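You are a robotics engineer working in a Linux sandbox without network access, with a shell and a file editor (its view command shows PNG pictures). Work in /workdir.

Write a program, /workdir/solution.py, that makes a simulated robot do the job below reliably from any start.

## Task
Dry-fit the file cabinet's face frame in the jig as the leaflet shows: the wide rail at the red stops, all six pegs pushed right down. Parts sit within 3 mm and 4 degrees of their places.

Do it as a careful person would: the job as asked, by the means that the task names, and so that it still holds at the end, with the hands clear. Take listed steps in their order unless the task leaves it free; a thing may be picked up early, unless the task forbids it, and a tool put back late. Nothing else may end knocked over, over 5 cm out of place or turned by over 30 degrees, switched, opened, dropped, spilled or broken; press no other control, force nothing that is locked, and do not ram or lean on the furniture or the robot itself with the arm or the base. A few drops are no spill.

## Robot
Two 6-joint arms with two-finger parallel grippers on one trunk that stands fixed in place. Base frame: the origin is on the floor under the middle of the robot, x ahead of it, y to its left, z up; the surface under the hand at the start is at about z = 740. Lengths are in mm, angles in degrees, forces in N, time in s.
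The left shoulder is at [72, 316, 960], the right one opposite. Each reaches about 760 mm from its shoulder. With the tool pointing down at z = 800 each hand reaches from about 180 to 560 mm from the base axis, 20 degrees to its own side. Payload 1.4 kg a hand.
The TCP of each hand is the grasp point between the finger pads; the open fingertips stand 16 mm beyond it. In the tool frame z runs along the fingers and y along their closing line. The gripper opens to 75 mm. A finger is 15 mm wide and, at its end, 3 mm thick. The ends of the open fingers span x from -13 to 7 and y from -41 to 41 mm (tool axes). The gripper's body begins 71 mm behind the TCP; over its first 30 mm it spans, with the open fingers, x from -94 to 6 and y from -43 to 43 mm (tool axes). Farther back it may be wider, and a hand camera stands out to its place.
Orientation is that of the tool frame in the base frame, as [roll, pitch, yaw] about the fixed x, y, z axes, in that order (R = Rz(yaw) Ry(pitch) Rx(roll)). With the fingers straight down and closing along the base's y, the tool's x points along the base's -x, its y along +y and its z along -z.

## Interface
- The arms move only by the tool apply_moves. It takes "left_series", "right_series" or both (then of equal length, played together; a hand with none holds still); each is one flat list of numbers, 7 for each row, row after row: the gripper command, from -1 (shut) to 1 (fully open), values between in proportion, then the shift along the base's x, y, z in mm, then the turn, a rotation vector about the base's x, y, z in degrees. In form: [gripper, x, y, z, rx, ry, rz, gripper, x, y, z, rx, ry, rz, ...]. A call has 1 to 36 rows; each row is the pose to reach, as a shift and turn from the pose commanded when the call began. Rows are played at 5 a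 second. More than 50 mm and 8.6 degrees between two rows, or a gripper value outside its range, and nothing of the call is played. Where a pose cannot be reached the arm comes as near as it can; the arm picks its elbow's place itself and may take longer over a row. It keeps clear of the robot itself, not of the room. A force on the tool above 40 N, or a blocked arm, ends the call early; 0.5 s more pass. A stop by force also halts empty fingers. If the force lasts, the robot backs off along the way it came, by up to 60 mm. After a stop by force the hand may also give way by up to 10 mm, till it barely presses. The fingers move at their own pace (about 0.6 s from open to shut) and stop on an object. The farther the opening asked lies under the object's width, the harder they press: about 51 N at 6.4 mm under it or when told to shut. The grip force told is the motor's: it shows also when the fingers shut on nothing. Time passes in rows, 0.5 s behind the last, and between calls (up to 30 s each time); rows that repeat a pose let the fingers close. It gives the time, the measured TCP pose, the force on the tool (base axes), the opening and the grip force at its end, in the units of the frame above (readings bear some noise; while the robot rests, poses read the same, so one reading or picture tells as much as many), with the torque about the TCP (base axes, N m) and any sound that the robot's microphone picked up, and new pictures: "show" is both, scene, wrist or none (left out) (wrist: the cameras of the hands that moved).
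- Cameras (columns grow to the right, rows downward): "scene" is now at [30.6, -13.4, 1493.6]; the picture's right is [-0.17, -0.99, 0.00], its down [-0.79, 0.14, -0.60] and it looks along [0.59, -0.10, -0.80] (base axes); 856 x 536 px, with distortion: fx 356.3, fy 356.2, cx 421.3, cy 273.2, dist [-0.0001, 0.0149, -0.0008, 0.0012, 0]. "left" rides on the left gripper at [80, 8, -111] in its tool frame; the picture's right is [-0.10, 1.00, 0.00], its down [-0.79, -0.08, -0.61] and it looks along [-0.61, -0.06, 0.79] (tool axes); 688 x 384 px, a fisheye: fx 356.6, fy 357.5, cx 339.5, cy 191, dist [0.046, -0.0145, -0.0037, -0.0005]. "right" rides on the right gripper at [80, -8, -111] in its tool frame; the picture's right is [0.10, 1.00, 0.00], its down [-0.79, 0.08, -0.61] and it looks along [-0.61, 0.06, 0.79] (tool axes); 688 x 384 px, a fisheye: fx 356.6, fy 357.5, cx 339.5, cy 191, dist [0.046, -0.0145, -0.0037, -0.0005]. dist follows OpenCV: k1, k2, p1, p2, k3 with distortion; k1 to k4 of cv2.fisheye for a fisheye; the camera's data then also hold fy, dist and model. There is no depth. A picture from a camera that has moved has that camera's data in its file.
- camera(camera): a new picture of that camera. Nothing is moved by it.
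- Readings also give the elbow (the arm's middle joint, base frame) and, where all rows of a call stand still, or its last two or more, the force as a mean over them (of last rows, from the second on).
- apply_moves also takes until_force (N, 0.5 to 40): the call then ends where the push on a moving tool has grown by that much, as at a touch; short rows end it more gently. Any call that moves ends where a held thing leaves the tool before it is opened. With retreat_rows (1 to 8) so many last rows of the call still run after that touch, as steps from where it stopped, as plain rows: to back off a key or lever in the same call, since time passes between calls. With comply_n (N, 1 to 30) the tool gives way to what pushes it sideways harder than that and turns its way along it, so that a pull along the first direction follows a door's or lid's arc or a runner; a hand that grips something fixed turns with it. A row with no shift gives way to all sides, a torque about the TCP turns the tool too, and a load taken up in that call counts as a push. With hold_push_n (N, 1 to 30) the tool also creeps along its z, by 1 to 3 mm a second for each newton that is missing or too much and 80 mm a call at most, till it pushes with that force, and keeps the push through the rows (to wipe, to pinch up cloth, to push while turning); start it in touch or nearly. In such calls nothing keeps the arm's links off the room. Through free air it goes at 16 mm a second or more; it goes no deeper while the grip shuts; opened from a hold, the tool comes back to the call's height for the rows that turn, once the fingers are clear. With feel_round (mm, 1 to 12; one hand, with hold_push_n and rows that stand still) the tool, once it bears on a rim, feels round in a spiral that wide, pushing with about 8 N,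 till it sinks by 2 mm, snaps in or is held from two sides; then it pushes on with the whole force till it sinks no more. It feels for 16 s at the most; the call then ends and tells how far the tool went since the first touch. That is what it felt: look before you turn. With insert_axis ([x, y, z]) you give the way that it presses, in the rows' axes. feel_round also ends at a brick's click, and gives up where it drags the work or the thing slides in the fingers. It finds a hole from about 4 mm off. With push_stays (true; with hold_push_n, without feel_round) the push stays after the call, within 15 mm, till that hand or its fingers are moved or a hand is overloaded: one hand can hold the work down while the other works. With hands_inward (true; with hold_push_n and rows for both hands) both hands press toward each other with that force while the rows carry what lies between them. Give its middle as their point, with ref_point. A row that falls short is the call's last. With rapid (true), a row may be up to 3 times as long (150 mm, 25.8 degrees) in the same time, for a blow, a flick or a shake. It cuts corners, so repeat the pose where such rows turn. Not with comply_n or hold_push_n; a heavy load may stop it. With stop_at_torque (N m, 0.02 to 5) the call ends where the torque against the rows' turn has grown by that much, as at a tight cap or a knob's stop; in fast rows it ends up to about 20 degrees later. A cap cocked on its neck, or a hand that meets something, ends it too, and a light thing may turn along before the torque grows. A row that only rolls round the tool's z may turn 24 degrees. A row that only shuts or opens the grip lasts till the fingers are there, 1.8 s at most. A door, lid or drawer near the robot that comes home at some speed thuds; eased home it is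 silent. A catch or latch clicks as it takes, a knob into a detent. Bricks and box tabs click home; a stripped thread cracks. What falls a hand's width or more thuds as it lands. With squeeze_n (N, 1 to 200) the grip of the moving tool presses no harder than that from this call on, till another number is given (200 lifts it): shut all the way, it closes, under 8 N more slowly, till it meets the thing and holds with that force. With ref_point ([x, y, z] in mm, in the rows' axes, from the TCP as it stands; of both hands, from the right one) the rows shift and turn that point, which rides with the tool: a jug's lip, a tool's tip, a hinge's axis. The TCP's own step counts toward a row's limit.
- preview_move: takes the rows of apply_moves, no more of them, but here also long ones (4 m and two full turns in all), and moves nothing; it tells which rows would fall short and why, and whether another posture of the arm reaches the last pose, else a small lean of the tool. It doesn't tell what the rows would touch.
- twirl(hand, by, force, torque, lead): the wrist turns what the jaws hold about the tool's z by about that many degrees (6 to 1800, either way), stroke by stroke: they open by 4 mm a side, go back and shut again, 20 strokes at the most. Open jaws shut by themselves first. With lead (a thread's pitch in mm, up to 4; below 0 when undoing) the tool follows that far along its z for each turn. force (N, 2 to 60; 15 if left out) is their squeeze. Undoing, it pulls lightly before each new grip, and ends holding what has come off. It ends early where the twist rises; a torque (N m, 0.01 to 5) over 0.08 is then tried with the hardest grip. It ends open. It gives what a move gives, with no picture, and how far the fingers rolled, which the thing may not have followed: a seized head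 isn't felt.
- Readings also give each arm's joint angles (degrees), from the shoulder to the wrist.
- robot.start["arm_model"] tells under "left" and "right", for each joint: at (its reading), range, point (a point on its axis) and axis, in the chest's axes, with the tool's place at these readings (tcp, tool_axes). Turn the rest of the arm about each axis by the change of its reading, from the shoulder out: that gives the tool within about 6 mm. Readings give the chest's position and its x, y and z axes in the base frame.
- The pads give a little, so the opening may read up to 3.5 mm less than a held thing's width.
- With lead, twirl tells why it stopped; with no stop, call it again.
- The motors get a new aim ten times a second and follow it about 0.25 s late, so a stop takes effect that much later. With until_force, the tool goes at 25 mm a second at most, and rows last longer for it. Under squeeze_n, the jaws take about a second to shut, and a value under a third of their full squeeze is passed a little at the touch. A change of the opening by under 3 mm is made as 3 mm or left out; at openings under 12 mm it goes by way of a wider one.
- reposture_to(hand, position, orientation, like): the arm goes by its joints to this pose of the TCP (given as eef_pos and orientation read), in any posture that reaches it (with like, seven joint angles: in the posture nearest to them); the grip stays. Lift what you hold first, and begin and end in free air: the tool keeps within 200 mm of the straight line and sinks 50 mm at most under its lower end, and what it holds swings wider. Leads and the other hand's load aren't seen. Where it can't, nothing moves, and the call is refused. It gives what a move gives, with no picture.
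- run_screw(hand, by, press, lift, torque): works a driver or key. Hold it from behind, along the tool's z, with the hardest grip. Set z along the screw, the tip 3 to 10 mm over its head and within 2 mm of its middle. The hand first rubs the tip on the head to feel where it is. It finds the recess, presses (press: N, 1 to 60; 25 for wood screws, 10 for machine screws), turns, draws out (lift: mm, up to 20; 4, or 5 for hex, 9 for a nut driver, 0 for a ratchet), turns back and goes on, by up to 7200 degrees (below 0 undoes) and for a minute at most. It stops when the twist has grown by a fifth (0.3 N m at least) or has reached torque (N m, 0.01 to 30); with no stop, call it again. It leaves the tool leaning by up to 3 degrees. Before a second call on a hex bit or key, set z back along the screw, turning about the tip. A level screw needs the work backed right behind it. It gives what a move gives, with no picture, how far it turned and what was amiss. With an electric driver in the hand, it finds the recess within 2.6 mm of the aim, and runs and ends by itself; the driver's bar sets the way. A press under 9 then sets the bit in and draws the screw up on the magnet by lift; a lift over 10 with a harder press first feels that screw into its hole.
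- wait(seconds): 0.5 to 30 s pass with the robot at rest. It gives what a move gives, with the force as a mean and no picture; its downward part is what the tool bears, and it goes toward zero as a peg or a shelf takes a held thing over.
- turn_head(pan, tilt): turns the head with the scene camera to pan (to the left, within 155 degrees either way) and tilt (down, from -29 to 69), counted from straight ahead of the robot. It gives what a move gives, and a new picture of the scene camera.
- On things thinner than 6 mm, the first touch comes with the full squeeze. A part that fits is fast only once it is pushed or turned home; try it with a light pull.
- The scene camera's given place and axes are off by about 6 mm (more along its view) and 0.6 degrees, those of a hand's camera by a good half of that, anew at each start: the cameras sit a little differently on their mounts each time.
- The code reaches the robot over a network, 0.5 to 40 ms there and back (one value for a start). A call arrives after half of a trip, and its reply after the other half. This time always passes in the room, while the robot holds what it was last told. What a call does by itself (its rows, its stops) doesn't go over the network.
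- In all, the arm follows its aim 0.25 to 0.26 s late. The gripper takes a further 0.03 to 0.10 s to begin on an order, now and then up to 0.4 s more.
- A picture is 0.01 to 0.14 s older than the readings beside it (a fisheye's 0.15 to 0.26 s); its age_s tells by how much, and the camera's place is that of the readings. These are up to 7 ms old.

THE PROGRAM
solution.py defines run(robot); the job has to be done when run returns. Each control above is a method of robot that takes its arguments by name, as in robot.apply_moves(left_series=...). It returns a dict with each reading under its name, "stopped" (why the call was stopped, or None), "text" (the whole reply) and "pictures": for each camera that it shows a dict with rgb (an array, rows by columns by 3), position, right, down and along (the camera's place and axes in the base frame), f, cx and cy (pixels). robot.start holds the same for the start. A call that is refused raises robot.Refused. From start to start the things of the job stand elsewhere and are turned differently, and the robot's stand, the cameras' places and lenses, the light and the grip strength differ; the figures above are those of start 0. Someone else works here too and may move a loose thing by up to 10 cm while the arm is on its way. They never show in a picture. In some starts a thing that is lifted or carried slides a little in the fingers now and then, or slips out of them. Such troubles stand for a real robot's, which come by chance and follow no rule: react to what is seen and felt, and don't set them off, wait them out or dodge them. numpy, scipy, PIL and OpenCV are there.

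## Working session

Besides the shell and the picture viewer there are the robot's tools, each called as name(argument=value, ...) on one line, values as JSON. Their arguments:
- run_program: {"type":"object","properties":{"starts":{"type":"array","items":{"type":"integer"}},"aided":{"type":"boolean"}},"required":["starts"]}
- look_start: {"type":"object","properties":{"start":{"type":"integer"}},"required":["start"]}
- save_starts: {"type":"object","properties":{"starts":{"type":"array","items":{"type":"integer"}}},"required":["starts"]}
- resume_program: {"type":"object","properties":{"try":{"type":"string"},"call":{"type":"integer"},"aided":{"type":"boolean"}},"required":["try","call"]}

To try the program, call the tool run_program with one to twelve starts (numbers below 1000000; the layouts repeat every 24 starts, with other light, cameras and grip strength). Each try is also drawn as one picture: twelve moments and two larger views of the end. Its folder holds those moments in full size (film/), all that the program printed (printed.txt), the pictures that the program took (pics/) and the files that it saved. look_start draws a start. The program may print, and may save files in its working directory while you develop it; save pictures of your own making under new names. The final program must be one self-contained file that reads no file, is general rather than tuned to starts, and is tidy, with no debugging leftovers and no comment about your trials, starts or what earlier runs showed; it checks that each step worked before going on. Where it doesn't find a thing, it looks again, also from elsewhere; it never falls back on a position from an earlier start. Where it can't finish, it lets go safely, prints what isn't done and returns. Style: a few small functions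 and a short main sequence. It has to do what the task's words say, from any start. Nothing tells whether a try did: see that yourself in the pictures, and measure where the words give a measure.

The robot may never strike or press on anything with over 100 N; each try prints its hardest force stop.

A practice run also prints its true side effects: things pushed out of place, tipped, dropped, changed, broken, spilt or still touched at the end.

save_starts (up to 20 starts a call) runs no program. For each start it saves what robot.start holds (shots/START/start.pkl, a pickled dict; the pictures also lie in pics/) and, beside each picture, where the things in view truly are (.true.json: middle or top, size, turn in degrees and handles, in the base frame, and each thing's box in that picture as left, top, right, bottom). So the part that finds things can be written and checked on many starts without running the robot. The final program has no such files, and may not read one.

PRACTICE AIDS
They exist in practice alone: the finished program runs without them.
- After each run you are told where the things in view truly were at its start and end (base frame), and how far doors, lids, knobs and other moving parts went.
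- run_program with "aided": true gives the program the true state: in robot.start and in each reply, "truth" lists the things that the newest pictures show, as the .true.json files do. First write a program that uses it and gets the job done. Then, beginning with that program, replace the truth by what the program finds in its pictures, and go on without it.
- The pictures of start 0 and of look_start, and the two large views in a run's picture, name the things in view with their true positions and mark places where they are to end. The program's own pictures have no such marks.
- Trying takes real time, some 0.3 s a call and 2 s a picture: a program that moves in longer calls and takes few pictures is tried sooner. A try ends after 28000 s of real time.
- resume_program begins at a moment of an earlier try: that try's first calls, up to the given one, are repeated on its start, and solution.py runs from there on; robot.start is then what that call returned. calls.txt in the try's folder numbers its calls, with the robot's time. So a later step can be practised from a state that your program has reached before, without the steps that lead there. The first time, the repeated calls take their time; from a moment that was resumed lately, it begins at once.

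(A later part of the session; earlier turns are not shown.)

```bash
cd /workdir; cat src/g_*.py src/h_*.py
```

```text
# ---------------------------------------------------------------- planning

MARGINS = {"table": 1.0, "jig": 1.0, "plate": 7.0, "leaflet": 10.0, "peg": 6.0}
ROOM = [Body("table", [(0, 1000, -1000, 1000, 500, TABLE)], [], pose()),
        Body("trunk", [(-200, 115, -360, 360, 860, 1500)], [], pose())]
HOVER, BEARABLE = 40.0, 6.0


def ramp(room, least, ample):
    """A cost: 0 where there is ample room, 1 at the least that will do, steeply more below."""
    return np.maximum((ample - room) / (ample - least), 0) ** 3


def strain(hand, reads):
    """What it costs to be near a joint's limit or at full stretch."""
    q, stretch = joint_angles(hand.side, reads)
    return ramp(np.minimum(q - LIMITS[0], LIMITS[1] - q), 4, 22).sum(-1) + ramp(REACH - stretch, 0, 64)


def crowding(points, bodies, span=5.0):
    """What it costs for clouds of points (..., n, 3) to be near these bodies."""
    x, y, z = np.moveaxis(points, -1, 0).copy()
    cost = 0
    for body in bodies:
        least, skin = MARGINS.get(body.name, 3.0), apply(body.pose, body.skin())
        low, high = skin.min(0) - least - span, skin.max(0) + least + span
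        near = (z < high[2]) & (x > low[0]) & (x < high[0]) & (y > low[1]) & (y < high[1])
        room = np.full(near.shape, np.inf)
        room[near] = body.distance(points[near])
        cost = cost + ramp(room.min(-1), least, least + span)
    return cost


def hindrance(bench, hand, tools, gap, but=None, push=0.0):
    """What it costs to come down to each of these tool poses, and to push down there."""
    cost = np.full(tools.shape[:-2], np.inf)
    fair = (tools[..., 2, 2] < -0.4) & (strain(hand, tools) < 12)
    if fair.any():
        skin, reads = gripper_points(gap), hand.as_read(tools[fair])
        reads = np.stack([raised(reads, HOVER), reads, hand.bent(reads, -push * UP)])
        cost[fair] = (strain(hand, reads).max(0) + crowding(apply(reads, skin), [PLATE]).max(0)
                      + crowding(apply(tools[fair], skin), bench.obstacles(but)))
    return cost


def grasps(thing):
    """Tool poses in a thing's axes, as [turn that leaves it alike, grasp], and what each grasp costs."""
    if thing.name == "peg":
        tilts = np.array([-45, -40, -30, -20, -10, 0, 10, 20, 30, 40, 45, 50, 55])
        shallow = tilts < -35
        tools = tool_pose(0, 0, 12 - 2 * shallow, 0, tilts) @ pose(1 - 4 * shallow, 0, -8 - 6 * shallow)
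        turns = pose(yaw=np.arange(0, 360, 10), pitch=[[0], [180]]).reshape(-1, 1, 4, 4)
        return turns @ tools, 0.2 * (tilts / 45) ** 2 + 0.3 * shallow
    offset, heading, tilt = (a.ravel() for a in np.meshgrid(np.arange(-60, 61, 20), (0, 180), np.arange(-30, 46, 15)))
    height = 4.5 + 16 * np.cos(np.radians(tilt)) + 6 * np.abs(np.sin(np.radians(tilt)))
    turns = pose(yaw=[[0]] if thing.name == "stile" else [[0], [180]])
    return turns @ tool_pose(offset, 0, height, heading, tilt), 0.4 * (offset / 60) ** 2 + 0.15 * ((tilt - 10) / 35) ** 2


def options(bench, thing, places):
    """For [hand, place, grasp]: the least cost of holding a thing there, and the tool's pose for it."""
    tools, costs = grasps(thing)
    tools = places[:, None, None] @ tools
    costs = np.array([hindrance(bench, hand, tools, thing.width + 16, thing, 6) for hand in bench.hands]) + costs / 2
    return costs.min(2), np.take_along_axis(tools[None], costs.argmin(2)[:, :, None, :, None, None], 2)[:, :, 0]


def resting_places(bench, thing, count):
    """Free places on the jig's board, where a thing can be put down to be taken anew."""
    x, y, yaw = np.random.default_rng(0).uniform([-130, -150, -180], [130, 150, 180], (3000, 3)).T
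    places = bench.jig.pose @ pose(x, y, -thing.low[0, 2], yaw)
    free = crowding(apply(raised(places, 5.5), thing.skin()), bench.obstacles(thing), 0.1) == 0
    for height in (0, HOVER + 15):
        free &= crowding(apply(raised(places, height), thing.skin()), bench.obstacles(thing, bench.jig), 10) == 0
    return places[free][:count]


def plan(bench, thing, goals, dislike):
    """The best way to bring a thing to one of the goals, or to a resting place on the way there.

    Gives the hand, the tool's pose for taking the thing, and where the thing is put."""
    costs, tools = options(bench, thing, np.concatenate([thing.pose[None], goals]))
    there = costs[:, 1:] + dislike[:, None]
    if (costs[:, :1] + there).min() > 0.6:
        rests = resting_places(bench, thing, 25 if thing.name == "peg" else 120)
        midway, more = options(bench, thing, rests)
        onward = (midway + there.min(1, keepdims=True)).min((0, 2))
        there = np.concatenate([there, midway + onward[:, None] + 0.6], 1)
        tools, goals = np.concatenate([tools, more], 1), np.concatenate([goals, rests])
    total = costs[:, :1] + there
    side, place, grasp = np.unravel_index(total.argmin(), total.shape)
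    take, put = tools[side, 0, grasp], tools[side, 1 + place, grasp]
    log("plan", thing.name, thing.pose[:3, 3], total.min(), side, "place", place, len(dislike), costs[side, 0, grasp], there[side, place, grasp], "to", goals[place][:3, 3], "tool", take[:3, 2], put[:3, 2])
    if total.min() > BEARABLE:
        raise Trouble(f"no hand can move the {thing.name} from where it is")
    thing.pose = take @ inv(put) @ goals[place]  # the same pose, but for a turn that leaves the thing alike
    return bench.hands[side], take, goals[place]


def route(bench, hand, goal):
    """Poses that lead the hand and its load to the goal, low and clear of everything."""
    start, rng, bodies = hand.pose, np.random.default_rng(0), bench.obstacles(hand.held)
    skin = gripper_points(max(hand.gap, hand.opening))[::2]
    load = apply(hand.hold, hand.held.skin()) if hand.held else skin[:1]
    swing = np.degrees(np.arctan2(goal[1, 1], goal[0, 1]) - np.arctan2(start[1, 1], start[0, 1]))
    rest, along = twist(start, pose(yaw=-swing) @ goal) * [0, 0, 0, 1, 1, 1], np.linspace(0, 1, 41)
    blend = np.maximum(1 - np.abs(5 * along[:, None] - np.arange(6)), 0)

    def paths(knots):
        return twisted(twisted(start, np.outer(along, rest)), blend @ knots)

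    def costs(knots):
        tools = paths(knots)
        reads = twisted(tools, twist(start, hand.read))
        cost = crowding(apply(tools, np.vstack([skin, load])), bodies, 25) + strain(hand, reads)
        length = norm(np.diff(knots, axis=1) * [1, 1, 5, 0, 0, 2], axis=2).sum(1)
        return (cost + cost ** 3)[:, 1:-1].mean(1) + (length - norm((knots[:, -1] * [1, 1, 5, 0, 0, 2]), axis=1)) / 4000

    def climb(tries):
        for spread in np.geomspace(100, 8, 20):
            rated = costs(tries)
            best = tries[rated.argmin()]
            if rated.min() < 0.03:
                break
            change = rng.normal(size=(30, 6, 6)) * spread * [1, 1, 0.5, 0, 0, 0.25] * (rng.random((30, 6, 1)) < 0.5)
            change[:10, 2:] = change[:10, 1:2]
            change[0] = change[:, 0] = change[:, -1] = 0
            tries = best + change
        return rated.min(), best

    ends = [[*twist(start, goal)[:3], 0, 0, (swing + 180) % 360 - 180 + extra] for extra in (0, -360, 360)]
    found = []
    while len(found) < 6 and all(cost > 0.3 for cost, _ in found):
        found.append(climb(np.linspace(0, ends, 6).swapaxes(0, 1)))
    log("route", [round(float(c), 2) for c, _ in found])
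    return paths(min(found, key=lambda pair: pair[0])[1])[2::2]


def easiest(bench, tools, gap, dislike, push=0.0):
    """The hand, and the number of one of these tool poses, that cost least and are soonest reached."""
    costs = np.array([hindrance(bench, hand, tools, gap, push=push) + dislike(hand)
                      + norm(twist(hand.pose, tools) * [1, 1, 1, 2, 2, 2], axis=1) / 2000 for hand in bench.hands])
    side, k = np.unravel_index(costs.argmin(), costs.shape)
    log("easiest", side, costs.min())
    return bench.hands[side], k


def lookout(bench, points, distance):
    """The hand, and its pose, whose camera best sees these points from this far."""
    heading, tilt = (a.ravel() for a in np.meshgrid(np.arange(-180, 180, 15), (-30, -15, 0, 15, 30)))
    tools = tool_pose(*points.mean(0), heading, tilt) @ pose(0.61 * distance - 80, 0, 111 - 0.79 * distance)

    def unseen(hand):
        eyes = tools @ hand.mount
        framed = sample(hand.sight.clear, hand.sight.project(apply(hand.sight.pose @ inv(eyes), points))) > 0.99
        return 3 * np.mean(~framed | [PLATE.hides(eye[:3, 3], points) for eye in eyes], 1) + ((tilt + 10) / 80) ** 2

    hand, k = easiest(bench, raised(tools, -20), 75, unseen)
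    return hand, tools[k]


# ---------------------------------------------------------------- where the parts belong

def places(bench):
    """Name and pose of each part's place, in the leaflet's order."""
    jig = bench.jig.pose
    stiles = [("stile", jig @ pose(x, 0, 0, -90)) for x in (-STILE_X, STILE_X)]
    rails = [(rail.name, jig @ pose(y=y)) for rail, y in zip(bench.bars[2:], RAIL_Y)]
    pegs = []
    for name, place in rails:
        rail = part_at(bench, name, place)
        pegs += [("peg", (rail.pose if rail else place) @ pose(x, 0, PEG_LENGTH / 2)) for x in (STILE_X, -STILE_X)]
    return stiles + rails + pegs


def part_at(bench, name, place):
    """The part that lies at or about a place, turned the right way."""
    for part in bench.things():
        if part.name == name:
            lie = inv(place) @ part.pose
            aligned = {"stile": lie[0, 0], "peg": abs(lie[2, 2])}.get(name, abs(lie[0, 0])) > 0.99
            if aligned and norm(lie[:2, 3]) < (4 if name == "peg" else 22) and lie[2, 3] < 15:
                return part
    return None


def height_over(part, place):
    """How far the highest point of a part is above where it would be in its place."""
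    return apply(part.pose, part.skin())[:, 2].max() - apply(place, part.skin())[:, 2].max()


def seated(part, place):
    return bool(part) and height_over(part, place) < 3.5 and norm(part.pose[:2, 3] - place[:2, 3]) < 3.5


def open_places(bench):
    return [(name, place) for name, place in places(bench) if not seated(part_at(bench, name, place), place)]


def loose_parts(bench, name):
    taken = [part_at(bench, *entry) for entry in places(bench)]
    return [part for part in bench.things(*taken) if part.name == name]


def stile_goals(jig, place):
    """A stile's place, then poses that lean on the inner stops for where the arm cannot hold it level."""
    sign, roll = np.sign((inv(jig.pose) @ place)[0, 3]), np.array([0, 10, 15, 20, 25, 30])
    leaning = jig.pose @ pose(sign * 153, 0, STOP, -90, 0, sign * roll) @ pose(y=sign * 19)
    return np.concatenate([[place], leaning]), np.r_[0, 0.4 + roll / 60]
```

```bash
cd /workdir; cat src/i_*.py src/j_*.py
```

```text
# ---------------------------------------------------------------- skills

PUSH = 2.5
IN_HAND = [3, 0.7, 2, 0.7, 3, 0.5], [10, 0.7, 5, 0.7, 8, 0.5]


def park(bench, hand):
    """Take a hand out of the way, and out of the scene camera's view."""
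    goal = tool_pose(130, 540 * hand.side, 1000, 70 * hand.side)
    if norm(hand.miss(goal)) > 40:
        hand.move(route(bench, hand, goal), FREE)


def travel(bench, hand, goal):
    park(bench, next(other for other in bench.hands if other is not hand))
    hand.move(route(bench, hand, goal), CARRYING if hand.held else FREE)


def inspect(bench, points, distance):
    """Bring a hand's camera to where it sees these points; gives the hand."""
    hand, tool = lookout(bench, points, distance)
    hand.gap = 75
    travel(bench, hand, tool)
    return hand


def look_at(bench, hand, thing):
    """See exactly where a thing is, in the fingers or under them."""
    level = thing.pose[2, 2] ** 2 > 0.99999
    if thing is hand.held:
        leeways = IN_HAND
    elif thing.name == "peg":
        leeways = [2, 2, 0.5, 0, 0, 8 * (not level)], [5, 5, 2, 0, 0, 20 * (not level)]
    else:
        leeways = np.array([[2, 2, 3, 3, 0.7, 0.4], [8, 5, 4, 6, 1, 1.5]]) * ([1, 1, 0.2, 0, 0, 1] if level else 1)
    bench.look(hand, thing, leeways, [] if thing.name == "peg" else [bench.picture()])


def grasp(bench, hand, thing, tool):
    """Close the fingers on a thing, with the tool at this pose."""
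    grip, hand.gap = inv(thing.pose) @ tool, thing.width + 16
    travel(bench, hand, raised(tool, HOVER))
    look_at(bench, hand, thing)
    tool = thing.pose @ grip
    if not hand.creep(tool, 13):
        raise Trouble(f"something is in the way to the {thing.name}")
    hand.grip(0)
    log("gripped", hand.miss(tool), hand.opening)
    if not -4 < hand.opening - thing.width < 1.5:
        raise Trouble(f"the fingers did not close on the {thing.name}")
    off = twist(np.eye(4), inv(tool) @ hand.pose) * [1, 0, 1, 0, 1, 0]
    hand.held, hand.hold = thing, inv(grip @ twisted(np.eye(4), off))


def carry(bench, hand, goal):
    """Lift the held thing, and bring it over its goal."""
    thing = hand.held
    height = min((HOVER, 15), key=lambda z: crowding(apply(raised(thing.pose, z + 15), thing.skin()), [PLATE]))
    hand.move([raised(hand.pose, height)])
    travel(bench, hand, raised(goal @ inv(hand.hold), HOVER + 10))
    hand.move([raised(goal @ inv(hand.hold), HOVER)])


def lower(hand, goal):
    """Set the held thing down on an open surface."""
    tool = goal @ inv(hand.hold)
    hand.creep(raised(tool, 4), 12)
    hand.press(tool, [-PUSH * UP])
    log("lowered", hand.miss(tool))


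def tip_in(bench, hand, goal, side):
    """Start the held part into a tight place: tip it so that one edge dips in, slide that to the far wall, right it."""
    thing, tool = hand.held, goal @ inv(hand.hold)
    entry, push, pull = (17, 4, 2.8) if thing.name == "peg" else (4, PUSH, 3.5)
    leans, across = side * np.array([10, -10, 5, -5]), tool[:3, 1] * [1, 1, 0] / norm(tool[:2, 1])
    ways = np.outer(np.sign(leans), across)
    edges = apply(goal, [(0, 0, thing.low[0, 2])]) + ways * thing.width / 2
    tipped = twisted(tool, np.c_[-ways * min(thing.width / 4, 5), np.outer(leans, np.cross(UP, across))], edges)
    costs = hindrance(bench, hand, raised(tipped, entry), thing.width, thing) + [0, 0.2, 0.6, 0.8]
    costs += strain(hand, hand.bent(hand.as_read(tipped), pull * ways))
    tipped, push, pull = tipped[costs.argmin()], -push * UP, pull * ways[costs.argmin()]
    log("tip", costs, pull)
    hand.move([raised(tipped, 35)])
    hand.creep(raised(tipped, 23), 7)
    log("  over", hand.miss(raised(tipped, 23)))
    hand.press(raised(tipped, entry), [push])
    log("  push", hand.miss(tipped))
    hand.press(raised(tipped, entry), [push + pull] * 2)
    log("  pull", hand.miss(tipped))
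    hand.press(raised(tool, entry - 1), [push + pull, push + pull / 2])
    log("  up", hand.miss(tool))
    hand.press(raised(tool, max(entry - 8, 0)), [push] * 2)
    log("  in", hand.miss(tool))
    return -hand.miss(tool)[2] < 12 and norm(hand.miss(tool)[:2]) < 8


def work_down(hand, goal):
    """Push the held part down while a growing sideways force swings round, till it is home."""
    tool, angles = goal @ inv(hand.hold), np.radians(np.arange(0, 360, 45))
    circle = np.r_[np.c_[np.cos(angles), np.sin(angles), 0 * angles], [0 * UP]]
    for swing, push in ((3, PUSH), (4, PUSH), (5, PUSH), (5, 6)):
        height = -hand.miss(tool)[2]
        if height < 1.5:
            break
        hand.press(raised(tool, max(height - 4, 0)), swing * circle - push * UP)
        log("  swing", swing, hand.miss(tool))
    hand.press(tool, [-8 * UP] * 2)
    log("  home", hand.miss(tool))
    return -hand.miss(tool)[2] < 0


def insert(bench, hand, goal):
    """Fit the held part into its place. A peg's distance from the camera is the least sure, so further tries vary that."""
    thing = hand.held
    for side, offset in ((1, 0), (-1, 3), (1, -3), (-1, 0)):
        look_at(bench, hand, thing)
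        aim = pose(*np.cross(UP, hand.pose[:3, 1]) * offset * (thing.name == "peg")) @ goal
        if tip_in(bench, hand, aim, side) and (work_down(hand, aim) or thing.name == "peg"):
            return
        hand.press(hand.pose, [0 * UP])
        hand.move([raised(hand.pose, 10), raised(goal @ inv(hand.hold), HOVER)])
    raise Trouble(f"the {thing.name} would not go in")


def let_go(hand):
    """Ease off, open the fingers and lift them clear."""
    hand.held = None
    hand.press(hand.pose, [0 * UP])
    if hand.gap == 0:
        hand.grip(hand.opening + 18)
    hand.move([raised(hand.pose, HOVER + 10)])


def bring(bench, thing, goals, dislike):
    """Take a thing to the easiest of the goals, or to a resting place on the way there; the disliked goals are loose ones.

    Gives the hand if the thing got to a goal."""
    hand, tool, end = plan(bench, thing, goals, dislike)
    reached = np.all(goals == end, (1, 2))
    grasp(bench, hand, thing, tool)
    carry(bench, hand, end)
    snap(bench, "over")
    if np.any(reached & (dislike == 0)):
        insert(bench, hand, end)
    else:
        look_at(bench, hand, thing)
        lower(hand, end)
    let_go(hand)
    thing.pose = end
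    tcmp(bench, thing)
    return hand if reached.any() else None


def nudge(bench, stile, goal):
    """With shut fingertips, push a stile off the stop that it lies on."""
    lie = inv(goal) @ stile.pose
    aside = apply(lie, [(150, 0, 0), (-150, 0, 0)])[:, 1] + 0.6 * stile.width * lie[2, 1]
    if np.abs(aside).max() > 2.5:
        outward = np.array([0, np.sign(aside.sum()), 0])
        spot = outward * 19 + [-100 * np.diff(np.abs(aside))[0] / np.abs(aside).sum(), 0, 0]
    else:
        outward = np.array([np.sign(lie[2, 0]), 0, 0])
        spot = outward * 245
    way, end = -goal[:3, :3] @ outward, apply(goal, [spot])[0]
    gap = (end - apply(stile.pose, [spot])[0]) @ way + 8
    heading, tilt, height = (a.ravel() for a in np.meshgrid(np.arange(-180, 180, 15), np.arange(-30, 56, 10), (5, 8, 12)))
    tools = tool_pose(*end[:2], end[2] + height, heading, tilt) @ pose(-6 * np.sign(tilt), 0, -16)
    skin = apply(tools, gripper_points(0)) - end
    front, bearing = (np.where((skin[..., 2] > low) & (skin[..., 2] < high), skin @ way, -99).max(1) for low, high in ((0, 28), (10, 17)))
    tools = twisted(tools, np.outer(5 - bearing, [*way, 0, 0, 0]))
    starts = twisted(tools, np.outer(bearing - front - gap - 5, [*way, 0, 0, 0]))
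    hand, k = easiest(bench, starts, 0, lambda hand: (front - bearing) / 6 + strain(hand, hand.bent(hand.as_read(tools), 3 * way)))
    log("nudge", aside, way, gap, heading[k], tilt[k], height[k], front[k] - bearing[k])
    hand.gap = 0
    travel(bench, hand, raised(starts[k], HOVER))
    bench.look(hand)
    if hand.creep(starts[k], 13):
        hand.creep(tools[k], 4, way)
    log("nudged", hand.miss(tools[k]))
    hand.move([starts[k], raised(starts[k], HOVER)])


def examine(bench, bar, place):
    """See from near by how a bar lies about its place."""
    bar.pose = place
    hand = inspect(bench, apply(place, bar.skin()), 320)
    bar.lose()
    views = [bench.look(hand), bench.picture()]
    guesses = [(place @ pose(y=-roll / 2, z=abs(roll) / 3, roll=-roll), [2, 4, 4, 3, 1, 0.6]) for roll in (0, -12, 12)]
    share, found = best_fit(views, bar, guesses, bench.things(bar))
    log("examine", share, found is not None and twist(place, found))
    bar.pose = found if share > 0.66 else None
    show(views, bench.things(PLATE))
    if bar.pose is None:
        raise Trouble(f"the {bar.name} is not about its place")
    tcmp(bench, bar)
    if seated(bar, place):
        bar.pose = pose(*found[:2, 3], place[2, 3], yaw_of(found))


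def examine_peg(bench, hand, peg):
    """See how deep a peg sits in the hole under the hand."""
    view = bench.look(hand)
    hole = min((place for name, place in places(bench) if name == "peg"), key=lambda place: norm(place[:, 3] - peg.pose[:, 3]))
    guesses = [(raised(hole, height), [0.7, 0.7, 1.5, 1, 1, 0]) for height in (0, LAP, THICK)]
    share, peg.pose = best_fit([view], peg, guesses, bench.things(peg))
    log("examine peg", share, peg.pose is not None and twist(hole, peg.pose))
    if share < 0.5:
        peg.pose = hole
        peg.lose()
        raise Trouble("the peg is not in its hole")
    if height_over(peg, hole) < 5:
        peg.pose = hole


def recover(bench):
    """After a trouble: put down on the board what is still held, and lift the hands clear."""
    for hand in bench.hands:
        hand.note(bench.robot.wait(seconds=1))
        thing = hand.held
        if thing and hand.opening > thing.width - 5:
            spots = resting_places(bench, thing, 300)
            goal = spots[hindrance(bench, hand, spots @ inv(hand.hold), thing.width + 16, thing).argmin()]
            with contextlib.suppress(Trouble):
                carry(bench, hand, goal)
            with contextlib.suppress(Trouble):
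                lower(hand, raised(thing.pose, goal[2, 3] - thing.pose[2, 3]))
        if thing or hand.pose[2, 3] < TABLE + 70:
            with contextlib.suppress(Trouble):
                let_go(hand)
        if thing:
            thing.lose()
            bench.views = []


# ---------------------------------------------------------------- the job

HEAD_POSES = [(0, 60), (0, 52), (-12, 60), (12, 60)]


def find_lost(bench, view):
    """Search the newest view for the lost bars, and all fresh views for the lost pegs."""
    for piece in bench.bars + [bench.holder]:
        if piece.pose is None:
            find_bar(view, piece, bench.things())
    lost = [peg for peg in bench.pegs if peg.pose is None]
    if lost and view.fisheye and bench.holder.pose is not None:
        sockets = [raised(place, z) for name, place in places(bench) if name == "peg" for z in (0, LAP)]
        sockets += list(bench.holder.pose @ pose(HOLDER_X, 0, 26))
        area = (np.abs(GRID - bench.jig.pose[:2, 3] + [12, 0]) < [247, 640]).all(2)
        for peg, found in zip(lost, find_pegs(bench.views, bench.things(), np.array(sockets), area, len(lost))):
            peg.pose = found.pose


def survey(bench, attempt):
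    """Check all the parts, and search for those that are not where they were: first there, then all over the table."""
    for hand in bench.hands:
        park(bench, hand)
    if bench.jig is None:
        pan, tilt = HEAD_POSES[attempt % len(HEAD_POSES)]
        bench.robot.turn_head(pan=pan, tilt=tilt)
    scene, parts = bench.picture(), bench.bars + bench.pegs + [bench.holder]
    for piece in bench.things(PLATE, bench.jig, *bench.pegs):
        share, amount = agreement([scene], [piece], bench.things(piece))[piece]
        log("  in sight", piece.name, share, amount)
        if share < 0.5 and amount > 15:
            piece.lose()
    find_lost(bench, scene)
    show([scene], bench.things())
    bench.views = [view for view in bench.views[-1:] if view.fisheye] + [scene]
    for hand in bench.hands[::-1]:
        if hand.tint is None:
            hand.gap = 75
            travel(bench, hand, tool_pose(340, 250 * hand.side, 930, -10 * hand.side))
            bench.look(hand)
    spots = [part.last[:2, 3] for part in parts if part.pose is None and part.last is not None]
    if bench.holder.pose is not None:
        spots += list(apply(bench.holder.pose, [(70, 20, 0), (-130, 20, 0)])[:, :2])
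    spots += list(apply(bench.jig.pose, [(x, y, 0) for y in range(560, -561, -160) for x in (-140, 100)])[:, :2])
    for x, y in spots:
        if any(part.pose is None for part in parts):
            hand = inspect(bench, np.array([(x + u, y + v, TABLE) for u in (-80, 0, 80) for v in (-80, 0, 80)]), 300)
            find_lost(bench, bench.look(hand))
    log("survey", [None if p.pose is None else p.pose[:3, 3].round() for p in parts])


def choose(bench, name, place):
    """The part to work on: the one that lies about the place, else a loose one, from the red stops outward."""
    at, red_end = part_at(bench, name, place), (bench.jig.pose @ pose(y=RAIL_Y[0]))[1, 3]
    part = at or min(loose_parts(bench, name), key=lambda part: (part.tries // 3, abs(part.pose[1, 3] - red_end)), default=None)
    if part is None or part.tries > 12:
        raise Trouble(f"there is no {name} left to try")
    part.tries += 1
    return part, bool(at)


def fit_bar(bench, name, place):
    bar, near = choose(bench, name, place)
    goals, dislike = stile_goals(bench.jig, place) if name == "stile" else (place[None], np.zeros(1))
    if near and name == "stile" and bar.tries % 5:
        nudge(bench, bar, place)
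    elif not bring(bench, bar, goals, dislike):
        return
    examine(bench, bar, place)


def fit_peg(bench, holes):
    holes = sorted(holes, key=lambda hole: not part_at(bench, "peg", hole))
    peg, near = choose(bench, "peg", holes[0])
    if near:
        hand, tool, hole = plan(bench, peg, holes[0][None], np.zeros(1))
        grasp(bench, hand, peg, tool)
        work_down(hand, hole)
        let_go(hand)
        peg.pose = hole
    else:
        hand = bring(bench, peg, np.array(holes), np.zeros(len(holes)))
    if hand:
        examine_peg(bench, hand, peg)


def assemble(bench):
    while todo := open_places(bench):
        log("TODO", len(todo), "call", bench.robot.n)
        if todo[0][0] == "peg":
            fit_peg(bench, [place for _, place in todo])
        else:
            fit_bar(bench, *todo[0])


def run(robot):
    robot = Spy(robot)
    bench = Bench(robot)
    for attempt in range(14):
        try:
            survey(bench, attempt)
            if not open_places(bench):
                break
            assemble(bench)
        except Trouble as trouble:
            log("TROUBLE", trouble, "call", robot.n)
            print("Starting over with a new look:", trouble)
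            recover(bench)
    for hand in bench.hands:
        with contextlib.suppress(Trouble):
            park(bench, hand)
    left = [name for name, _ in open_places(bench)] if bench.jig else ["all parts"]
    print("Not in place: " + ", ".join(left) if left else "The face frame is fitted and pegged.")
```

```bash
cd /workdir; /tmp/sum runs/020*; /tmp/lg runs/020_start5/log.txt | grep -v -E "peg\?|anchors" | head -120
```

```text
== runs/020_start13: 512 858.2 s tips 12 nudges 1 plans 14 | The face frame is fitted and pegged.
== runs/020_start16: 586 1005.0 s tips 12 nudges 1 plans 17 | The face frame is fitted and pegged.
== runs/020_start3: 694 1220.2 s tips 12 nudges 5 plans 22 | The face frame is fitted and pegged.
no hand can move the stile from where it is call 102
the peg is not where it was call 508
the peg is not where it was call 521
the peg is not where it was call 558
the peg is not where it was call 572
the peg is not where it was call 684
== runs/020_start5: 688 1193.5 s tips 9 nudges 8 plans 19 | The face frame is fitted and pegged.
no hand can move the stile from where it is call 120
something is in the way to the stile call 248
the peg is not where it was call 524
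the peg is not where it was call 541
the peg is not where it was call 559
find_bar stile 0.97 [384.15 -400.9 740. 0. 0. -1.61]
find_bar stile 0.93 [403.59 239.57 740. 0. 0. 3.29]
find_bar wide rail 0.8 [453.79 323.25 740. 0. 0. -1.93]
find_bar narrow rail 0.89 [413.98 -586.09 740. 0. 0. -5.48]
find_bar narrow rail 0.86 [368.83 -468.15 743.52 0.8 0.15 -2.6 ]
find_bar holder 0.98 [350.1 400.23 740. 0. 0. 0.17]
look right [2.11 -3.08 -1.03 -2.91 -0.83 0.12] jig 0.93/111 holder 0.42/3 stile 0.95/85 stile 0.98/61 wide r 0.95/26 narrow 1.00/50 narrow 1.00/50
look left [1.02 -3.94 -1.4 -1.07 -2.47 2.53] jig 0.93/117 holder 0.75/66 stile 0.97/49 stile 0.88/122 wide r 0.84/46 narrow 0.89/9 narrow 0.62/12
easiest 0 0.43
look left [1.56 -2.27 -0.08 0.17 -2.89 2.46] jig 0.98/84 holder 0.77/97 stile 0.97/87 wide r 0.98/19
easiest 0 0.44
look left [0.3 2.13 0.78 1.56 -2.25 2.35] holder 0.84/106 stile 0.99/20 wide r 0.99/32 peg 0.75/12 peg 1.00/20 peg 0.94/12 peg 0.95/12 peg 0.64/12
easiest 0 0.37
look left [0.42 3.41 1.84 1.6 -2.2 2.41] holder 0.91/99 wide r 0.75/29 peg 0.49/12 peg 1.00/19 peg 0.78/12 peg 0.75/12 peg 0.92/10
easiest 0 0.45
look left [2.23 0.29 1.17 0.35 -2.57 2.6 ] jig 0.94/47 holder 0.94/52 stile 0.98/114 wide r 1.00/44 peg 0.67/13 peg 0.71/14 peg 0.88/14 peg 0.85/4
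easiest 0 0.67
look left [0.87 0.76 1.96 0.05 -2.24 2.32] jig 0.81/55 holder 0.78/75 stile 0.96/114 wide r 0.96/82 peg 1.00/11 peg 0.88/11 peg 1.00/12
easiest 0 0.45
look left [2.26 -1.8 0.4 -0.53 -2.59 2.57] jig 0.84/127 holder 0.82/78 stile 0.90/51 wide r 1.00/70 peg 0.88/12 peg 0.85/18 peg 0.82/12
easiest 0 0.53
look left [-5.41 -4.05 -1.46 -2.06 -1.94 2.42] jig 0.94/154 holder 0.88/22 stile 0.98/12 stile 0.95/36 wide r 0.93/29 narrow 0.97/5 narrow 0.00/6
survey [array([384., -401., 740.]), array([404., 240., 740.]), array([454., 324., 740.]), array([414., -586., 740.]), array([368., -468., 744.]), arra
TODO 11 call 36
plan stile [403.86 240.23 740. ] 0.68 0 place 3 7 0.03 0.65 to [211.19 -82.32 764.42] tool [0.26 0.01 -0.97] [-0.25 -0.26 -0.93]
 target 0.99 [0.9 -0.56 0.34 -0. -0. 0.02]
look left [0.64 -4.98 1.86 -1.33 -2.3 2.04] jig 0.86/238 holder 0.91/101 stile 0.97/81 wide r 0.84/55 narrow 0.89/53 narrow 0.90/43 peg 0.79/25 peg 0.
gripped [0.7 -0.67 -0.01 0.06 0.08 -0.03] 37.8
 target 0.89 [-1.17 0.83 -3.45 -0.42 -0.03 0.08]
look left [-5.15 -4.72 -5.07 -0.92 -0.46 2.25] jig 0.88/161 holder 0.69/11 stile 0.93/122 wide r 0.62/19 narrow 0.89/53 narrow 0.90/43 peg 0.66/9 peg 
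lowered [0.01 -0.56 0.57 0.03 -0.09 0.01]
TRUTH [206.0, -80.0, 766.0] -90.0 15 [752.0, 780.0] est [213.65 -82.32 773.59] -90.04 jig [382.54 -82.44]
easiest 0 0.6
look left [-4.8 -4.48 0.35 -1.06 -0.53 1.86] jig 0.74/186 stile 0.81/64 narrow 0.69/16 narrow 0.52/28
examine 0.96 [7.81 -0.44 3.69 -0.03 -13.97 -0.07]
TRUTH [206.0, -80.0, 766.0] -90.0 15 [752.0, 780.0] est [207.06 -82.75 765.41] -90.12 jig [382.54 -82.44]
TODO 11 call 66
easiest 0 0.08
nudge [13.12 13.52] [-1. 0. 0.] 15.25 -90 50 12 0.0
look left [-5.51 -2.11 2.6 -1.16 0.4 1.14] jig 0.88/112 stile 0.86/80 stile 0.88/72 narrow 0.85/26 narrow 0.28/36
nudged [-0.7 -0.28 -0.93 0.24 0.05 0.02]
easiest 0 0.6
look left [-4.97 -4.63 0.65 -1.04 -0.5 1.83] jig 0.73/185 stile 0.82/64 narrow 0.74/16 narrow 0.54/28
examine 0.96 [7.78 -0.36 3.79 -0.07 -13.81 -0.09]
TRUTH [206.0, -80.0, 766.0] -90.0 15 [752.0, 780.0] est [207.06 -82.66 765.52] -90.14 jig [382.54 -82.44]
TODO 11 call 84
easiest 0 0.08
nudge [12.98 13.48] [-1. 0. 0.] 15.24 -90 50 12 0.0
look left [-5.46 -1.91 2.59 -1.18 0.45 1.1 ] jig 0.85/111 stile 0.81/80 stile 0.89/72 narrow 0.84/26 narrow 0.29/36
nudged [-0.56 0.41 -0.48 0.25 0.08 -0.03]
easiest 0 0.6
look left [-5.12 -4.82 0.45 -1.03 -0.51 1.9 ] jig 0.74/186 stile 0.81/64 narrow 0.71/16 narrow 0.51/28
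examine 0.95 [7.86 -0.41 3.84 -0.02 -13.99 -0.1 ]
TRUTH [206.0, -80.0, 766.0] -90.0 15 [752.0, 780.0] est [207.1 -82.72 765.56] -90.14 jig [382.54 -82.44]
TODO 11 call 102
easiest 0 0.08
nudge [13.1 13.64] [-1. 0. 0.] 15.3 -90 50 12 0.0
look left [-5.65 -2.21 2.65 -1.14 0.4 1.16] jig 0.88/112 stile 0.85/80 stile 0.89/72 narrow 0.85/26 narrow 0.28/36
nudged [0.35 0.07 0.08 0.1 0.06 0.09]
easiest 0 0.6
look left [-4.93 -4.7 0.57 -1.04 -0.53 1.87] jig 0.73/185 stile 0.83/64 narrow 0.73/16 narrow 0.54/28
examine 0.95 [7.84 -0.56 3.67 -0.01 -13.99 -0.08]
TRUTH [206.0, -80.0, 766.0] -90.0 15 [752.0, 780.0] est [207.08 -82.87 765.39] -90.12 jig [382.54 -82.44]
TODO 11 call 120
plan stile [209.38 -82.87 756.17] 823.09 0 place 4 7 822.19 0.9 to [211.69 -82.32 766. ] tool [0.17 -0.71 -0.69] [-0.24 -0.71 -0.66]
TROUBLE no hand can move the stile from where it is call 120
 in sight holder 0.99 50.18
 in sight stile 0.94 81.02
 in sight stile 0.98 113.42
 in sight wide rail 0.8 49.97
 in sight narrow rail 0.89 52.59
 in sight narrow rail 0.9 42.67
survey [array([385., -401., 740.]), array([209., -83., 756.]), array([454., 324., 740.]), array([414., -586., 740.]), array([368., -468., 744.]), arra
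TODO 11 call 125
easiest 1 0.26
nudge [13.13 13.57] [-1. 0. 0.] 15.28 -60 -20 12 0.0
look right [2.57 -4.77 -6.52 -2.41 -1.19 0.17] jig 0.77/60 stile 0.94/80
nudged [-2.55 -1.1 -0.24 -0.26 0.97 0.18]
easiest 1 0.75
look right [1.14 -4.09 -1.96 -2.76 -1.7 0.21] jig 0.75/195 wide r 0.99/24
examine 0.97 [-0.26 0.13 -0.93 0.1 -0.13 -0.1 ]
TRUTH [201.0, -80.0, 762.0] -90.0 0 [752.0, 771.0] est [201.26 -82.2 761.07] -90.14 jig [382.54 -82.44]
TODO 10 call 148
plan stile [384.58 -400.61 740. ] 0.81 1 place 2 7 0.09 0.72 to [554.25 -82.57 762.8 ] tool [-0.26 0.01 -0.97] [0.17 0.26 -0.95]
 target 0.88 [-1.04 1.6 -0.05 0. -0. -0.33]
look right [2.17 -0.94 -1.49 -2.76 0.3 1.14] jig 0.93/157 holder 1.00/50 stile 0.98/82 wide r 0.80/50 narrow 0.92/45 narrow 0.63/31 peg 1.00/5 peg 0.7
gripped [0.81 0.09 2.48 -0.24 0.06 0.26] 37.8
 target 0.75 [0.94 -0. -9.42 -2.21 0.18 -0.19]
look right [1.41 -0.71 -2.78 -2.34 -0.64 -0.22] jig 0.90/113 holder 1.00/50 stile 0.96/82 wide r 0.80/50 narrow 0.75/41 peg 1.00/5 peg 0.86/9 peg 1.00
lowered [2.67 1.15 4.36 0.43 -0.68 0.05]
TRUTH [554.0, -80.0, 766.0] -90.0 17 [752.0, 781.0] est [552.6 -82.57 772.15] -90.04 jig [382.54 -82.44]
easiest 1 0.62
look right [-0.41 -0. -2.02 -2.87 -0.13 -0.46] jig 0.68/171 holder 0.73/17 stile 0.80/32 wide r 0.90/35 peg 1.00/6 peg 1.00/9
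examine 0.95 [-11.41 0.87 4.33 0.05 16.34 0.16]
TRUTH [554.0, -80.0, 766.0] -90.0 17 [752.0, 781.0] est [554.8 -81.71 765.94] -89.89 jig [382.54 -82.44]
TODO 10 call 179
easiest 1 0.08
nudge [-17.43 -18.22] [1. -0. 0.] 18.65 90 50 12 0.0
look right [-0.29 0.37 -5.12 -3.14 -0.43 -0.56] jig 0.85/75 holder 0.60/29 stile 0.90/50 stile 0.87/48 wide r 0.80/56 peg 1.00/7 peg 1.00/6 peg 0.97/7
nudged [-0.04 0.52 -0.67 -0.02 0.04 0.22]
easiest 1 0.54
look right [-0.64 0.53 -2.39 -2.83 -0.12 -0.43] jig 0.63/171 holder 0.73/17 stile 0.76/32 wide r 0.84/35 peg 1.00/6 peg 1.00/9
examine 0.94 [-11.71 0.81 4.59 0.07 16.25 0.15]
TRUTH [554.0, -80.0, 766.0] -90.0 17 [752.0, 781.0] est [554.49 -81.77 766.21] -89.9 jig [382.54 -82.44]
TODO 10 call 198
easiest 1 0.08
nudge [-17.71 -18.47] [1. -0. 0.] 18.96 90 50 12 0.0
look right [-0.4 0.42 -4.87 -3.09 -0.43 -0.5 ] jig 0.82/75 holder 0.70/29 stile 0.86/50 stile 0.86/48 wide r 0.74/57 peg 0.97/7 peg 1.00/6 peg 0.94/7 
nudged [0.27 -0.43 -0.21 -0.04 0.01 -0.34]
easiest 1 0.54
look right [-0.24 -0.48 -2.46 -2.83 -0.06 -0.52] jig 0.63/172 holder 0.75/17 stile 0.80/32 wide r 0.79/35 peg 1.00/6 peg 1.00/9
examine 0.94 [-11.58 0.85 4.45 0.07 16.25 0.18]
TRUTH [554.0, -80.0, 766.0] -90.0 17 [752.0, 781.0] est [554.62 -81.74 766.07] -89.87 jig [382.54 -82.44]
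TODO 10 call 219
easiest 1 0.08
nudge [-17.51 -18.4 ] [1. -0. 0.] 18.82 90 50 12 0.0
look right [-0.64 0.34 -4.75 -3.14 -0.49 -0.5 ] jig 0.85/76 holder 0.67/29 stile 0.89/50 stile 0.85/48 wide r 0.77/57 peg 0.97/7 peg 1.00/6 peg 0.97/7
nudged [-0.78 0.16 -0.8 -0.01 -0. 0.09]
easiest 1 0.54
look right [-0.35 -0.25 -2.58 -2.86 -0.03 -0.53] jig 0.66/172 holder 0.82/17 stile 0.82/32 wide r 0.83/35 peg 1.00/6 peg 1.00/9
```

```bash
cd /workdir; grep -n -A32 "^TODO 11 call 66" runs/020_start5/log.txt | cut -c1-170; sed -n 66,84p runs/020_start5/calls.txt | cut -c1-200;  /tmp/lg runs/020_start5/log.txt | grep -v -E "peg\?|anchors" | sed -n 120,175p
```

```text
119:TODO 11 call 66
120-easiest 0 0.08
121-nudge [13.12 13.52] [-1. 0. 0.] 15.25 -90 50 12 0.0
122-route [0.0]
123-l 20 lag [-0.2 1.65 0.73 0.12 0.42 -0.06] F [-0.1 1.1 0.7] 0.0 [258. -71. 820.]
124- anchors 0.8 325.01
125-look left [-5.51 -2.11 2.6 -1.16 0.4 1.14] jig 0.88/112 stile 0.86/80 stile 0.88/72 narrow 0.85/26 narrow 0.28/36
126- pic 15
127-l 2 lag [2.65 -0.38 1.73 -0.19 0.05 -0.02] F [1.3 -0.1 3.1] 0.0 [261. -74. 808.]
128-l 2 lag [1.64 -0.97 2.33 -0.3 -0.07 -0.06] F [0.4 0.9 2. ] 0.0 [258. -73. 796.]
129-l 2 lag [0.73 -1.04 2.83 -0.31 -0.11 -0.14] F [1. 1.2 3.6] 0.0 [257. -72. 784.]
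130-l 1 lag [-0.11 -0.02 1.47 -0.06 -0.06 -0.05] F [-2.2 3.6 1.3] 0.0 [257. -71. 778.]
131-l 1 lag [1.79 -0.25 0.62 -0.05 0.01 -0.08] F [0.4 -0.2 1.6] 0.0 [255. -72. 778.]
132-l 1 lag [-0.31 1.54 -2.79 0.42 0.38 -0.27] F [0.9 -0.7 -0.9] 0.0 [249. -71. 776.]
133-l 1 lag [0.79 -0.14 -2.34 0.31 0.3 -0.41] F [4.2 -4.1 -4.7] 0.0 [246. -74. 779.]
134-l 1 lag [-0.21 0.7 -3.29 0.26 0.31 -0.37] F [2.1 -1.5 -1.4] 0.0 [241. -72. 778.]
135-l 1 lag [0.56 0.87 -2.16 0.04 0.22 -0.36] F [1.4 -2.5 -2.3] 0.0 [238. -72. 780.]
136-nudged [-0.7 -0.28 -0.93 0.24 0.05 0.02]
137-l 9 lag [-0.18 1.88 -3.27 0.38 -0.01 0.05] F [-1.7 -1.3 -1.2] 0.0 [258. -71. 816.]
138-easiest 0 0.6
139-route [0.0]
140-l 20 lag [-0.01 -0.36 -1.09 -0.01 0.26 -0.12] F [2.3 -2.6 0.3] 74.5 [246. 82. 823.]
141- anchors 0.73 292.58
142-look left [-4.97 -4.63 0.65 -1.04 -0.5 1.83] jig 0.73/185 stile 0.82/64 narrow 0.74/16 narrow 0.54/28
143- pic 16
144-examine 0.96 [7.78 -0.36 3.79 -0.07 -13.81 -0.09]
145- pic 17
146-TRUTH [206.0, -80.0, 766.0] -90.0 15 [752.0, 780.0] est [207.06 -82.66 765.52] -90.14 jig [382.54 -82.44]
147-TODO 11 call 84
148-easiest 0 0.08
149-nudge [12.98 13.48] [-1. 0. 0.] 15.24 -90 50 12 0.0
150-route [0.0]
151-l 20 lag [-1.41 1.8 0.39 0.27 0.33 -0.2 ] F [-2.6 5. 2.4] 0.0 [257. -70. 820.]
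66 155.5 s camera
67 160.2 s apply_moves
68 161.3 s wait
69 161.3 s camera
70 162.7 s apply_moves
71 163.7 s apply_moves
72 164.6 s apply_moves
73 165.3 s apply_moves
74 166.1 s apply_moves
75 166.9 s apply_moves
76 167.6 s apply_moves
77 168.4 s apply_moves
78 169.1 s apply_moves
79 171.5 s apply_moves
80 176.1 s apply_moves
81 177.1 s wait
82 177.2 s camera
83 177.5 s camera
84 178.5 s camera
look right [-0.35 -0.25 -2.58 -2.86 -0.03 -0.53] jig 0.66/172 holder 0.82/17 stile 0.82/32 wide r 0.83/35 peg 1.00/6 peg 1.00/9
examine 0.93 [-11.56 0.89 4.42 0.07 16.25 0.17]
TRUTH [554.0, -80.0, 766.0] -90.0 17 [752.0, 781.0] est [554.64 -81.69 766.05] -89.88 jig [382.54 -82.44]
TODO 10 call 240
plan stile [551.98 -81.69 756.92] 5.63 1 place 0 7 5.15 0.48 to [563.54 -82.58 752.5 ] tool [-0.24 0.5 -0.83] [0. 0.5 -0.87]
 target 0.93 [-0.9 -0.57 -0.71 -0.08 0.25 0.13]
look right [-0.72 0.21 -7.66 -2.76 -0.5 0.81] jig 0.85/120 holder 1.00/50 stile 0.98/209 wide r 0.80/50 narrow 0.90/53 peg 1.00/5 peg 0.94/9 peg 1.00/
TROUBLE something is in the way to the stile call 248
 in sight holder 1.0 49.89
 in sight stile 0.98 86.68
 in sight stile 0.98 82.21
 in sight wide rail 0.8 49.96
 in sight narrow rail 0.89 52.6
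 in sight narrow rail 0.9 42.67
survey [array([552., -82., 757.]), array([201., -82., 752.]), array([454., 323., 740.]), array([414., -586., 740.]), array([368., -469., 744.]), array
TODO 10 call 254
easiest 1 0.33
nudge [-17.44 -18.61] [1. -0. 0.] 18.77 -30 50 5 0.0
look right [0.2 -1.04 3.24 -1.76 -1.79 -0.8 ] jig 0.71/57 stile 0.67/81 narrow 0.77/16 narrow 0.24/27
nudged [1.95 1.03 3.4 0.48 -0.86 -0.17]
easiest 1 0.58
look right [-0.44 0.26 -2.17 -2.84 -0.1 -0.54] jig 0.64/171 holder 0.78/18 stile 0.79/31 wide r 0.84/35 peg 0.91/6 peg 1.00/9
examine 0.96 [0.58 0.85 -0.7 0.07 -0.27 0.07]
TRUTH [563.0, -80.0, 762.0] -90.0 0 [752.0, 771.0] est [564.07 -81.74 761.3 ] -89.98 jig [382.54 -82.44]
TODO 9 call 277
plan wide rail [453.71 323.38 740. ] 0.06 0 place 0 1 0.03 0.03 to [382.69 125.56 752.5 ] tool [0.26 -0.01 -0.97] [0.26 -0. -0.97]
 target 1.0 [1.63 0.44 0.1 0. -0. -0.01]
look left [1.11 -4.28 1.87 -0.96 -2.52 2.18] jig 0.86/184 holder 0.89/67 stile 0.97/157 stile 0.97/82 narrow 0.89/53 narrow 0.90/43 peg 0.91/4 peg 1.0
gripped [-0.95 -0.71 0.46 0.14 0.19 -0.11] 49.7
 target 0.8 [-1.17 -0.02 -4.64 0.07 -0.94 -0.04]
look left [0.11 -4.54 0.71 -1.78 -1.91 2.22] jig 0.84/140 holder 0.82/46 stile 0.95/159 stile 0.99/67 narrow 0.90/53 narrow 0.90/43 peg 0.94/7 peg 1.0
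tip [0. 0.2 0.6 0.8] [0. 3.5 -0. ]
 over [0.36 -0.26 -0.21 0.07 0.23 -0.02]
 push [3.27 -1.16 -5.58 -0.42 -0.77 0.06]
 pull [0.94 -6.87 -4.25 -1.4 -0.56 -0.19]
 up [0.68 -2.62 -4.7 -0.13 -0.47 -0.23]
 in [1.4 -0.8 -4.06 -0.13 -0.57 -0.02]
 swing 3 [0.41 -0.18 0.7 0.17 -0.28 0.05]
 home [0.71 -0.49 1.1 0.17 -0.28 -0.05]
TRUTH [381.0, 128.0, 761.0] -90.0 0 [752.0, 771.0] est [382.69 125.56 762. ] -0.04 jig [382.54 -82.44]
easiest 0 0.38
look left [-1.54 -6.49 -1.77 -2. -1.51 2.53] jig 0.93/92 holder 0.79/48 stile 0.76/99 stile 0.49/56 peg 0.84/14 peg 1.00/10 peg 0.81/9
examine 0.91 [-0.62 -0.61 -0.2 0.2 -0.02 -0.05]
TRUTH [381.0, 128.0, 761.0] -90.0 0 [752.0, 771.0] est [382.07 124.91 761.8 ] -0.09 jig [382.54 -82.44]
TODO 8 call 312
plan narrow rail [368.46 -468.34 743.52] 0.03 1 place 0 1 0.0 0.03 to [382.47 -183.24 752.5 ] tool [0.26 0. -0.97] [0.26 -0. -0.97]
 target 0.98 [0.52 -1.99 -2.97 -1.09 -0.28 0.13]
look right [-0.97 -1.01 -1.09 -2.1 1.36 -0.49] jig 0.83/160 holder 1.00/50 stile 0.92/147 stile 1.00/70 wide r 0.81/39 narrow 0.94/44 peg 1.00/5 peg 0
gripped [-0.02 0.95 0.63 0.06 -0.09 0.1 ] 37.8
 target 0.75 [-0.08 -0.23 -0.33 -0.01 0.11 0.02]
look right [2. -3.87 -0.89 -2.47 -0.82 -0.39] jig 0.91/139 holder 1.00/50 stile 0.91/103 stile 0.96/61 wide r 0.87/72 narrow 0.78/6 peg 1.00/5 peg 0.9
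tip [0. 0.2 0.6 0.8] [0. 3.5 -0. ]
 over [0.36 0.15 -0.43 0.03 0.11 0.34]
 push [-0.3 -0.74 -4.74 -0.04 -0. -0.18]
 pull [0.39 -5.82 -1.32 -1.12 -0.03 -0.05]
 up [-0.24 -1.51 0.25 0.46 0.11 0.04]
```

```bash
cd /workdir; for s in 3 13 16; do echo == $s; /tmp/lg runs/020_start$s/log.txt | grep -E "^nudge|^examine [0-9]|TROUBLE"; done; for d in runs/019*; do echo == $d;  /tmp/lg $d/log.txt | grep -E "^nudge|^examine [0-9]|TROUBLE"; done
```

```text
== 3
examine 0.92 [7.19 0.48 4.3 0.05 -13.87 -0.29]
nudge [11.91 13.4 ] [-1. -0. 0.] 14.67 -90 50 12 0.0
nudged [0.27 0.32 0.22 -0.2 0.25 -0.12]
examine 0.92 [7.23 0.47 4.28 0.07 -13.91 -0.29]
nudge [11.97 13.44] [-1. -0. 0.] 14.7 -90 50 12 0.0
nudged [0.28 -0.08 0.13 -0.15 -0.01 0.07]
examine 0.93 [7.37 0.44 4.25 0.09 -14.19 -0.3 ]
nudge [12.19 13.72] [-1. -0. 0.] 14.82 -90 50 12 0.0
nudged [0.97 -0.93 0.37 -0.48 0.13 -0. ]
examine 0.92 [7.2 0.43 4.25 0.05 -13.88 -0.29]
TROUBLE no hand can move the stile from where it is call 102
nudge [11.94 13.41] [-1. -0. 0.] 14.68 -60 -30 8 0.0
nudged [-3.74 -0.67 -0.59 -0.16 1.49 0.3 ]
examine 0.93 [-0.15 0.91 -0.95 -0.02 -0.06 -0.09]
examine 0.93 [-8.4 -0.48 4. -0.08 14.93 0.33]
nudge [-13.4 -15.15] [1. 0. 0.] 15.79 -45 50 5 0.0
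nudged [1.55 -1.09 2.19 -0.37 -0.84 0.08]
examine 0.93 [0.36 -0.45 -0.61 -0.06 -0.1 -0.06]
examine 0.97 [0.6 -0.38 -0.51 -0.11 -0.08 -0.04]
examine 0.92 [-0.46 0.56 -0.52 -0.13 -0. -0.11]
examine 0.95 [0.2 0.93 -0.5 -0.14 -0.01 -0.05]
TROUBLE the peg is not where it was call 508
TROUBLE the peg is not where it was call 521
TROUBLE the peg is not where it was call 558
TROUBLE the peg is not where it was call 572
TROUBLE the peg is not where it was call 684
== 13
examine 0.95 [0.32 -0.52 -0.41 0.01 0.02 -0.05]
examine 0.95 [-5.9 -0.46 3.22 -0.01 13.33 -0.07]
nudge [-11.34 -10.97] [1. 0. 0.] 13.39 -45 50 5 0.0
nudged [2.14 0.31 3.51 0.04 -1.01 0.31]
examine 0.95 [0.19 -0.85 -0.71 -0.08 -0.08 -0.16]
examine 0.99 [0.34 -0.73 -0.44 0.4 -0.14 -0.14]
examine 0.94 [0.85 -0.57 -0.53 -0.17 -0.04 -0.23]
examine 0.91 [0.89 -0.21 -0.08 -0.12 0.06 -0.11]
== 16
examine 0.98 [-0. 0.16 -0.59 -0. -0.32 -0.14]
examine 0.93 [-6.11 0.52 3.59 0.02 13.76 -0.19]
nudge [-12.03 -11.03] [1. 0. 0.] 13.58 45 50 5 0.0
nudged [1.82 -0.14 3.71 -0.22 -0.73 -0.15]
examine 0.96 [0.5 0.5 -0.57 0.05 -0.09 0.01]
examine 0.98 [1. 0.76 -0.73 1.55 -0.2 -0.24]
examine 0.97 [0.07 -2.24 -2.01 -2.44 -0.18 -0.02]
examine 0.91 [1.1 -0.2 -0.79 0.11 -0.03 -0.09]
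== runs/019_start0
examine 0.94 [0.42 -0.69 -0.59 -0.03 0. 0.04]
examine 0.93 [-7.64 0.73 3.28 0.06 14.31 -0.19]
nudge [-13.77 -12.78] [1. -0. 0.] 15.06 45 50 5 0.01
nudged [0.35 0.78 0.77 0.04 -0.32 -0.07]
examine 0.94 [0.32 0.57 -0.86 0.16 -0.46 0.2 ]
examine 0.94 [0.97 0.24 -0.83 2.04 -0.23 -0.16]
examine 0.95 [0.02 -0.42 -0.84 -0.62 -0.06 0.03]
TROUBLE the narrow rail is not where it was call 225
examine 0.91 [0.96 -0.51 -0.82 -0.37 0.03 -0.08]
TROUBLE the peg is not where it was call 352
TROUBLE the peg would not go in call 526
TROUBLE the peg would not go in call 657
TROUBLE the peg is not where it was call 690
TROUBLE the peg would not go in call 810
TROUBLE the peg is not where it was call 864
== runs/019_start2
examine 0.91 [0.38 -0.49 -0.76 0.02 0.34 0.04]
examine 0.92 [-7.61 0.51 3.51 0.04 15.11 -0.72]
nudge [-15.43 -11.68] [1. 0. 0.] 15.12 45 50 5 0.0
nudged [0.99 -0.43 0.16 0.01 -0.16 -0.16]
examine 0.95 [-1.79 0.47 2.35 -0.01 10.92 0.02]
nudge [-6.05 -6.18] [1. 0. 0.] 9.45 45 50 5 0.0
nudged [0.79 0.49 1.18 -0.15 0.05 0.01]
examine 0.96 [-1.63 0.54 2.23 -0.01 10.9 0.02]
TROUBLE no hand can move the stile from where it is call 144
nudge [-5.88 -5.99] [1. 0. 0.] 9.28 0 50 5 0.0
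nudged [0.62 0.1 0.53 -0.04 0.13 -0.02]
examine 0.93 [-0.56 0.07 -0.12 -0.07 -0.47 -0.03]
examine 0.98 [0.02 -0.48 -0.56 -0.14 0. -0.07]
examine 0.9 [0.89 -0.08 -0.41 -0.16 0.07 -0.02]
examine 0.96 [1.19 -0.35 -0.35 -0.15 0.03 -0.05]
TROUBLE the peg would not go in call 443
TROUBLE the peg would not go in call 549
TROUBLE the peg would not go in call 613
TROUBLE the peg is not where it was call 675
TROUBLE the peg would not go in call 752
```

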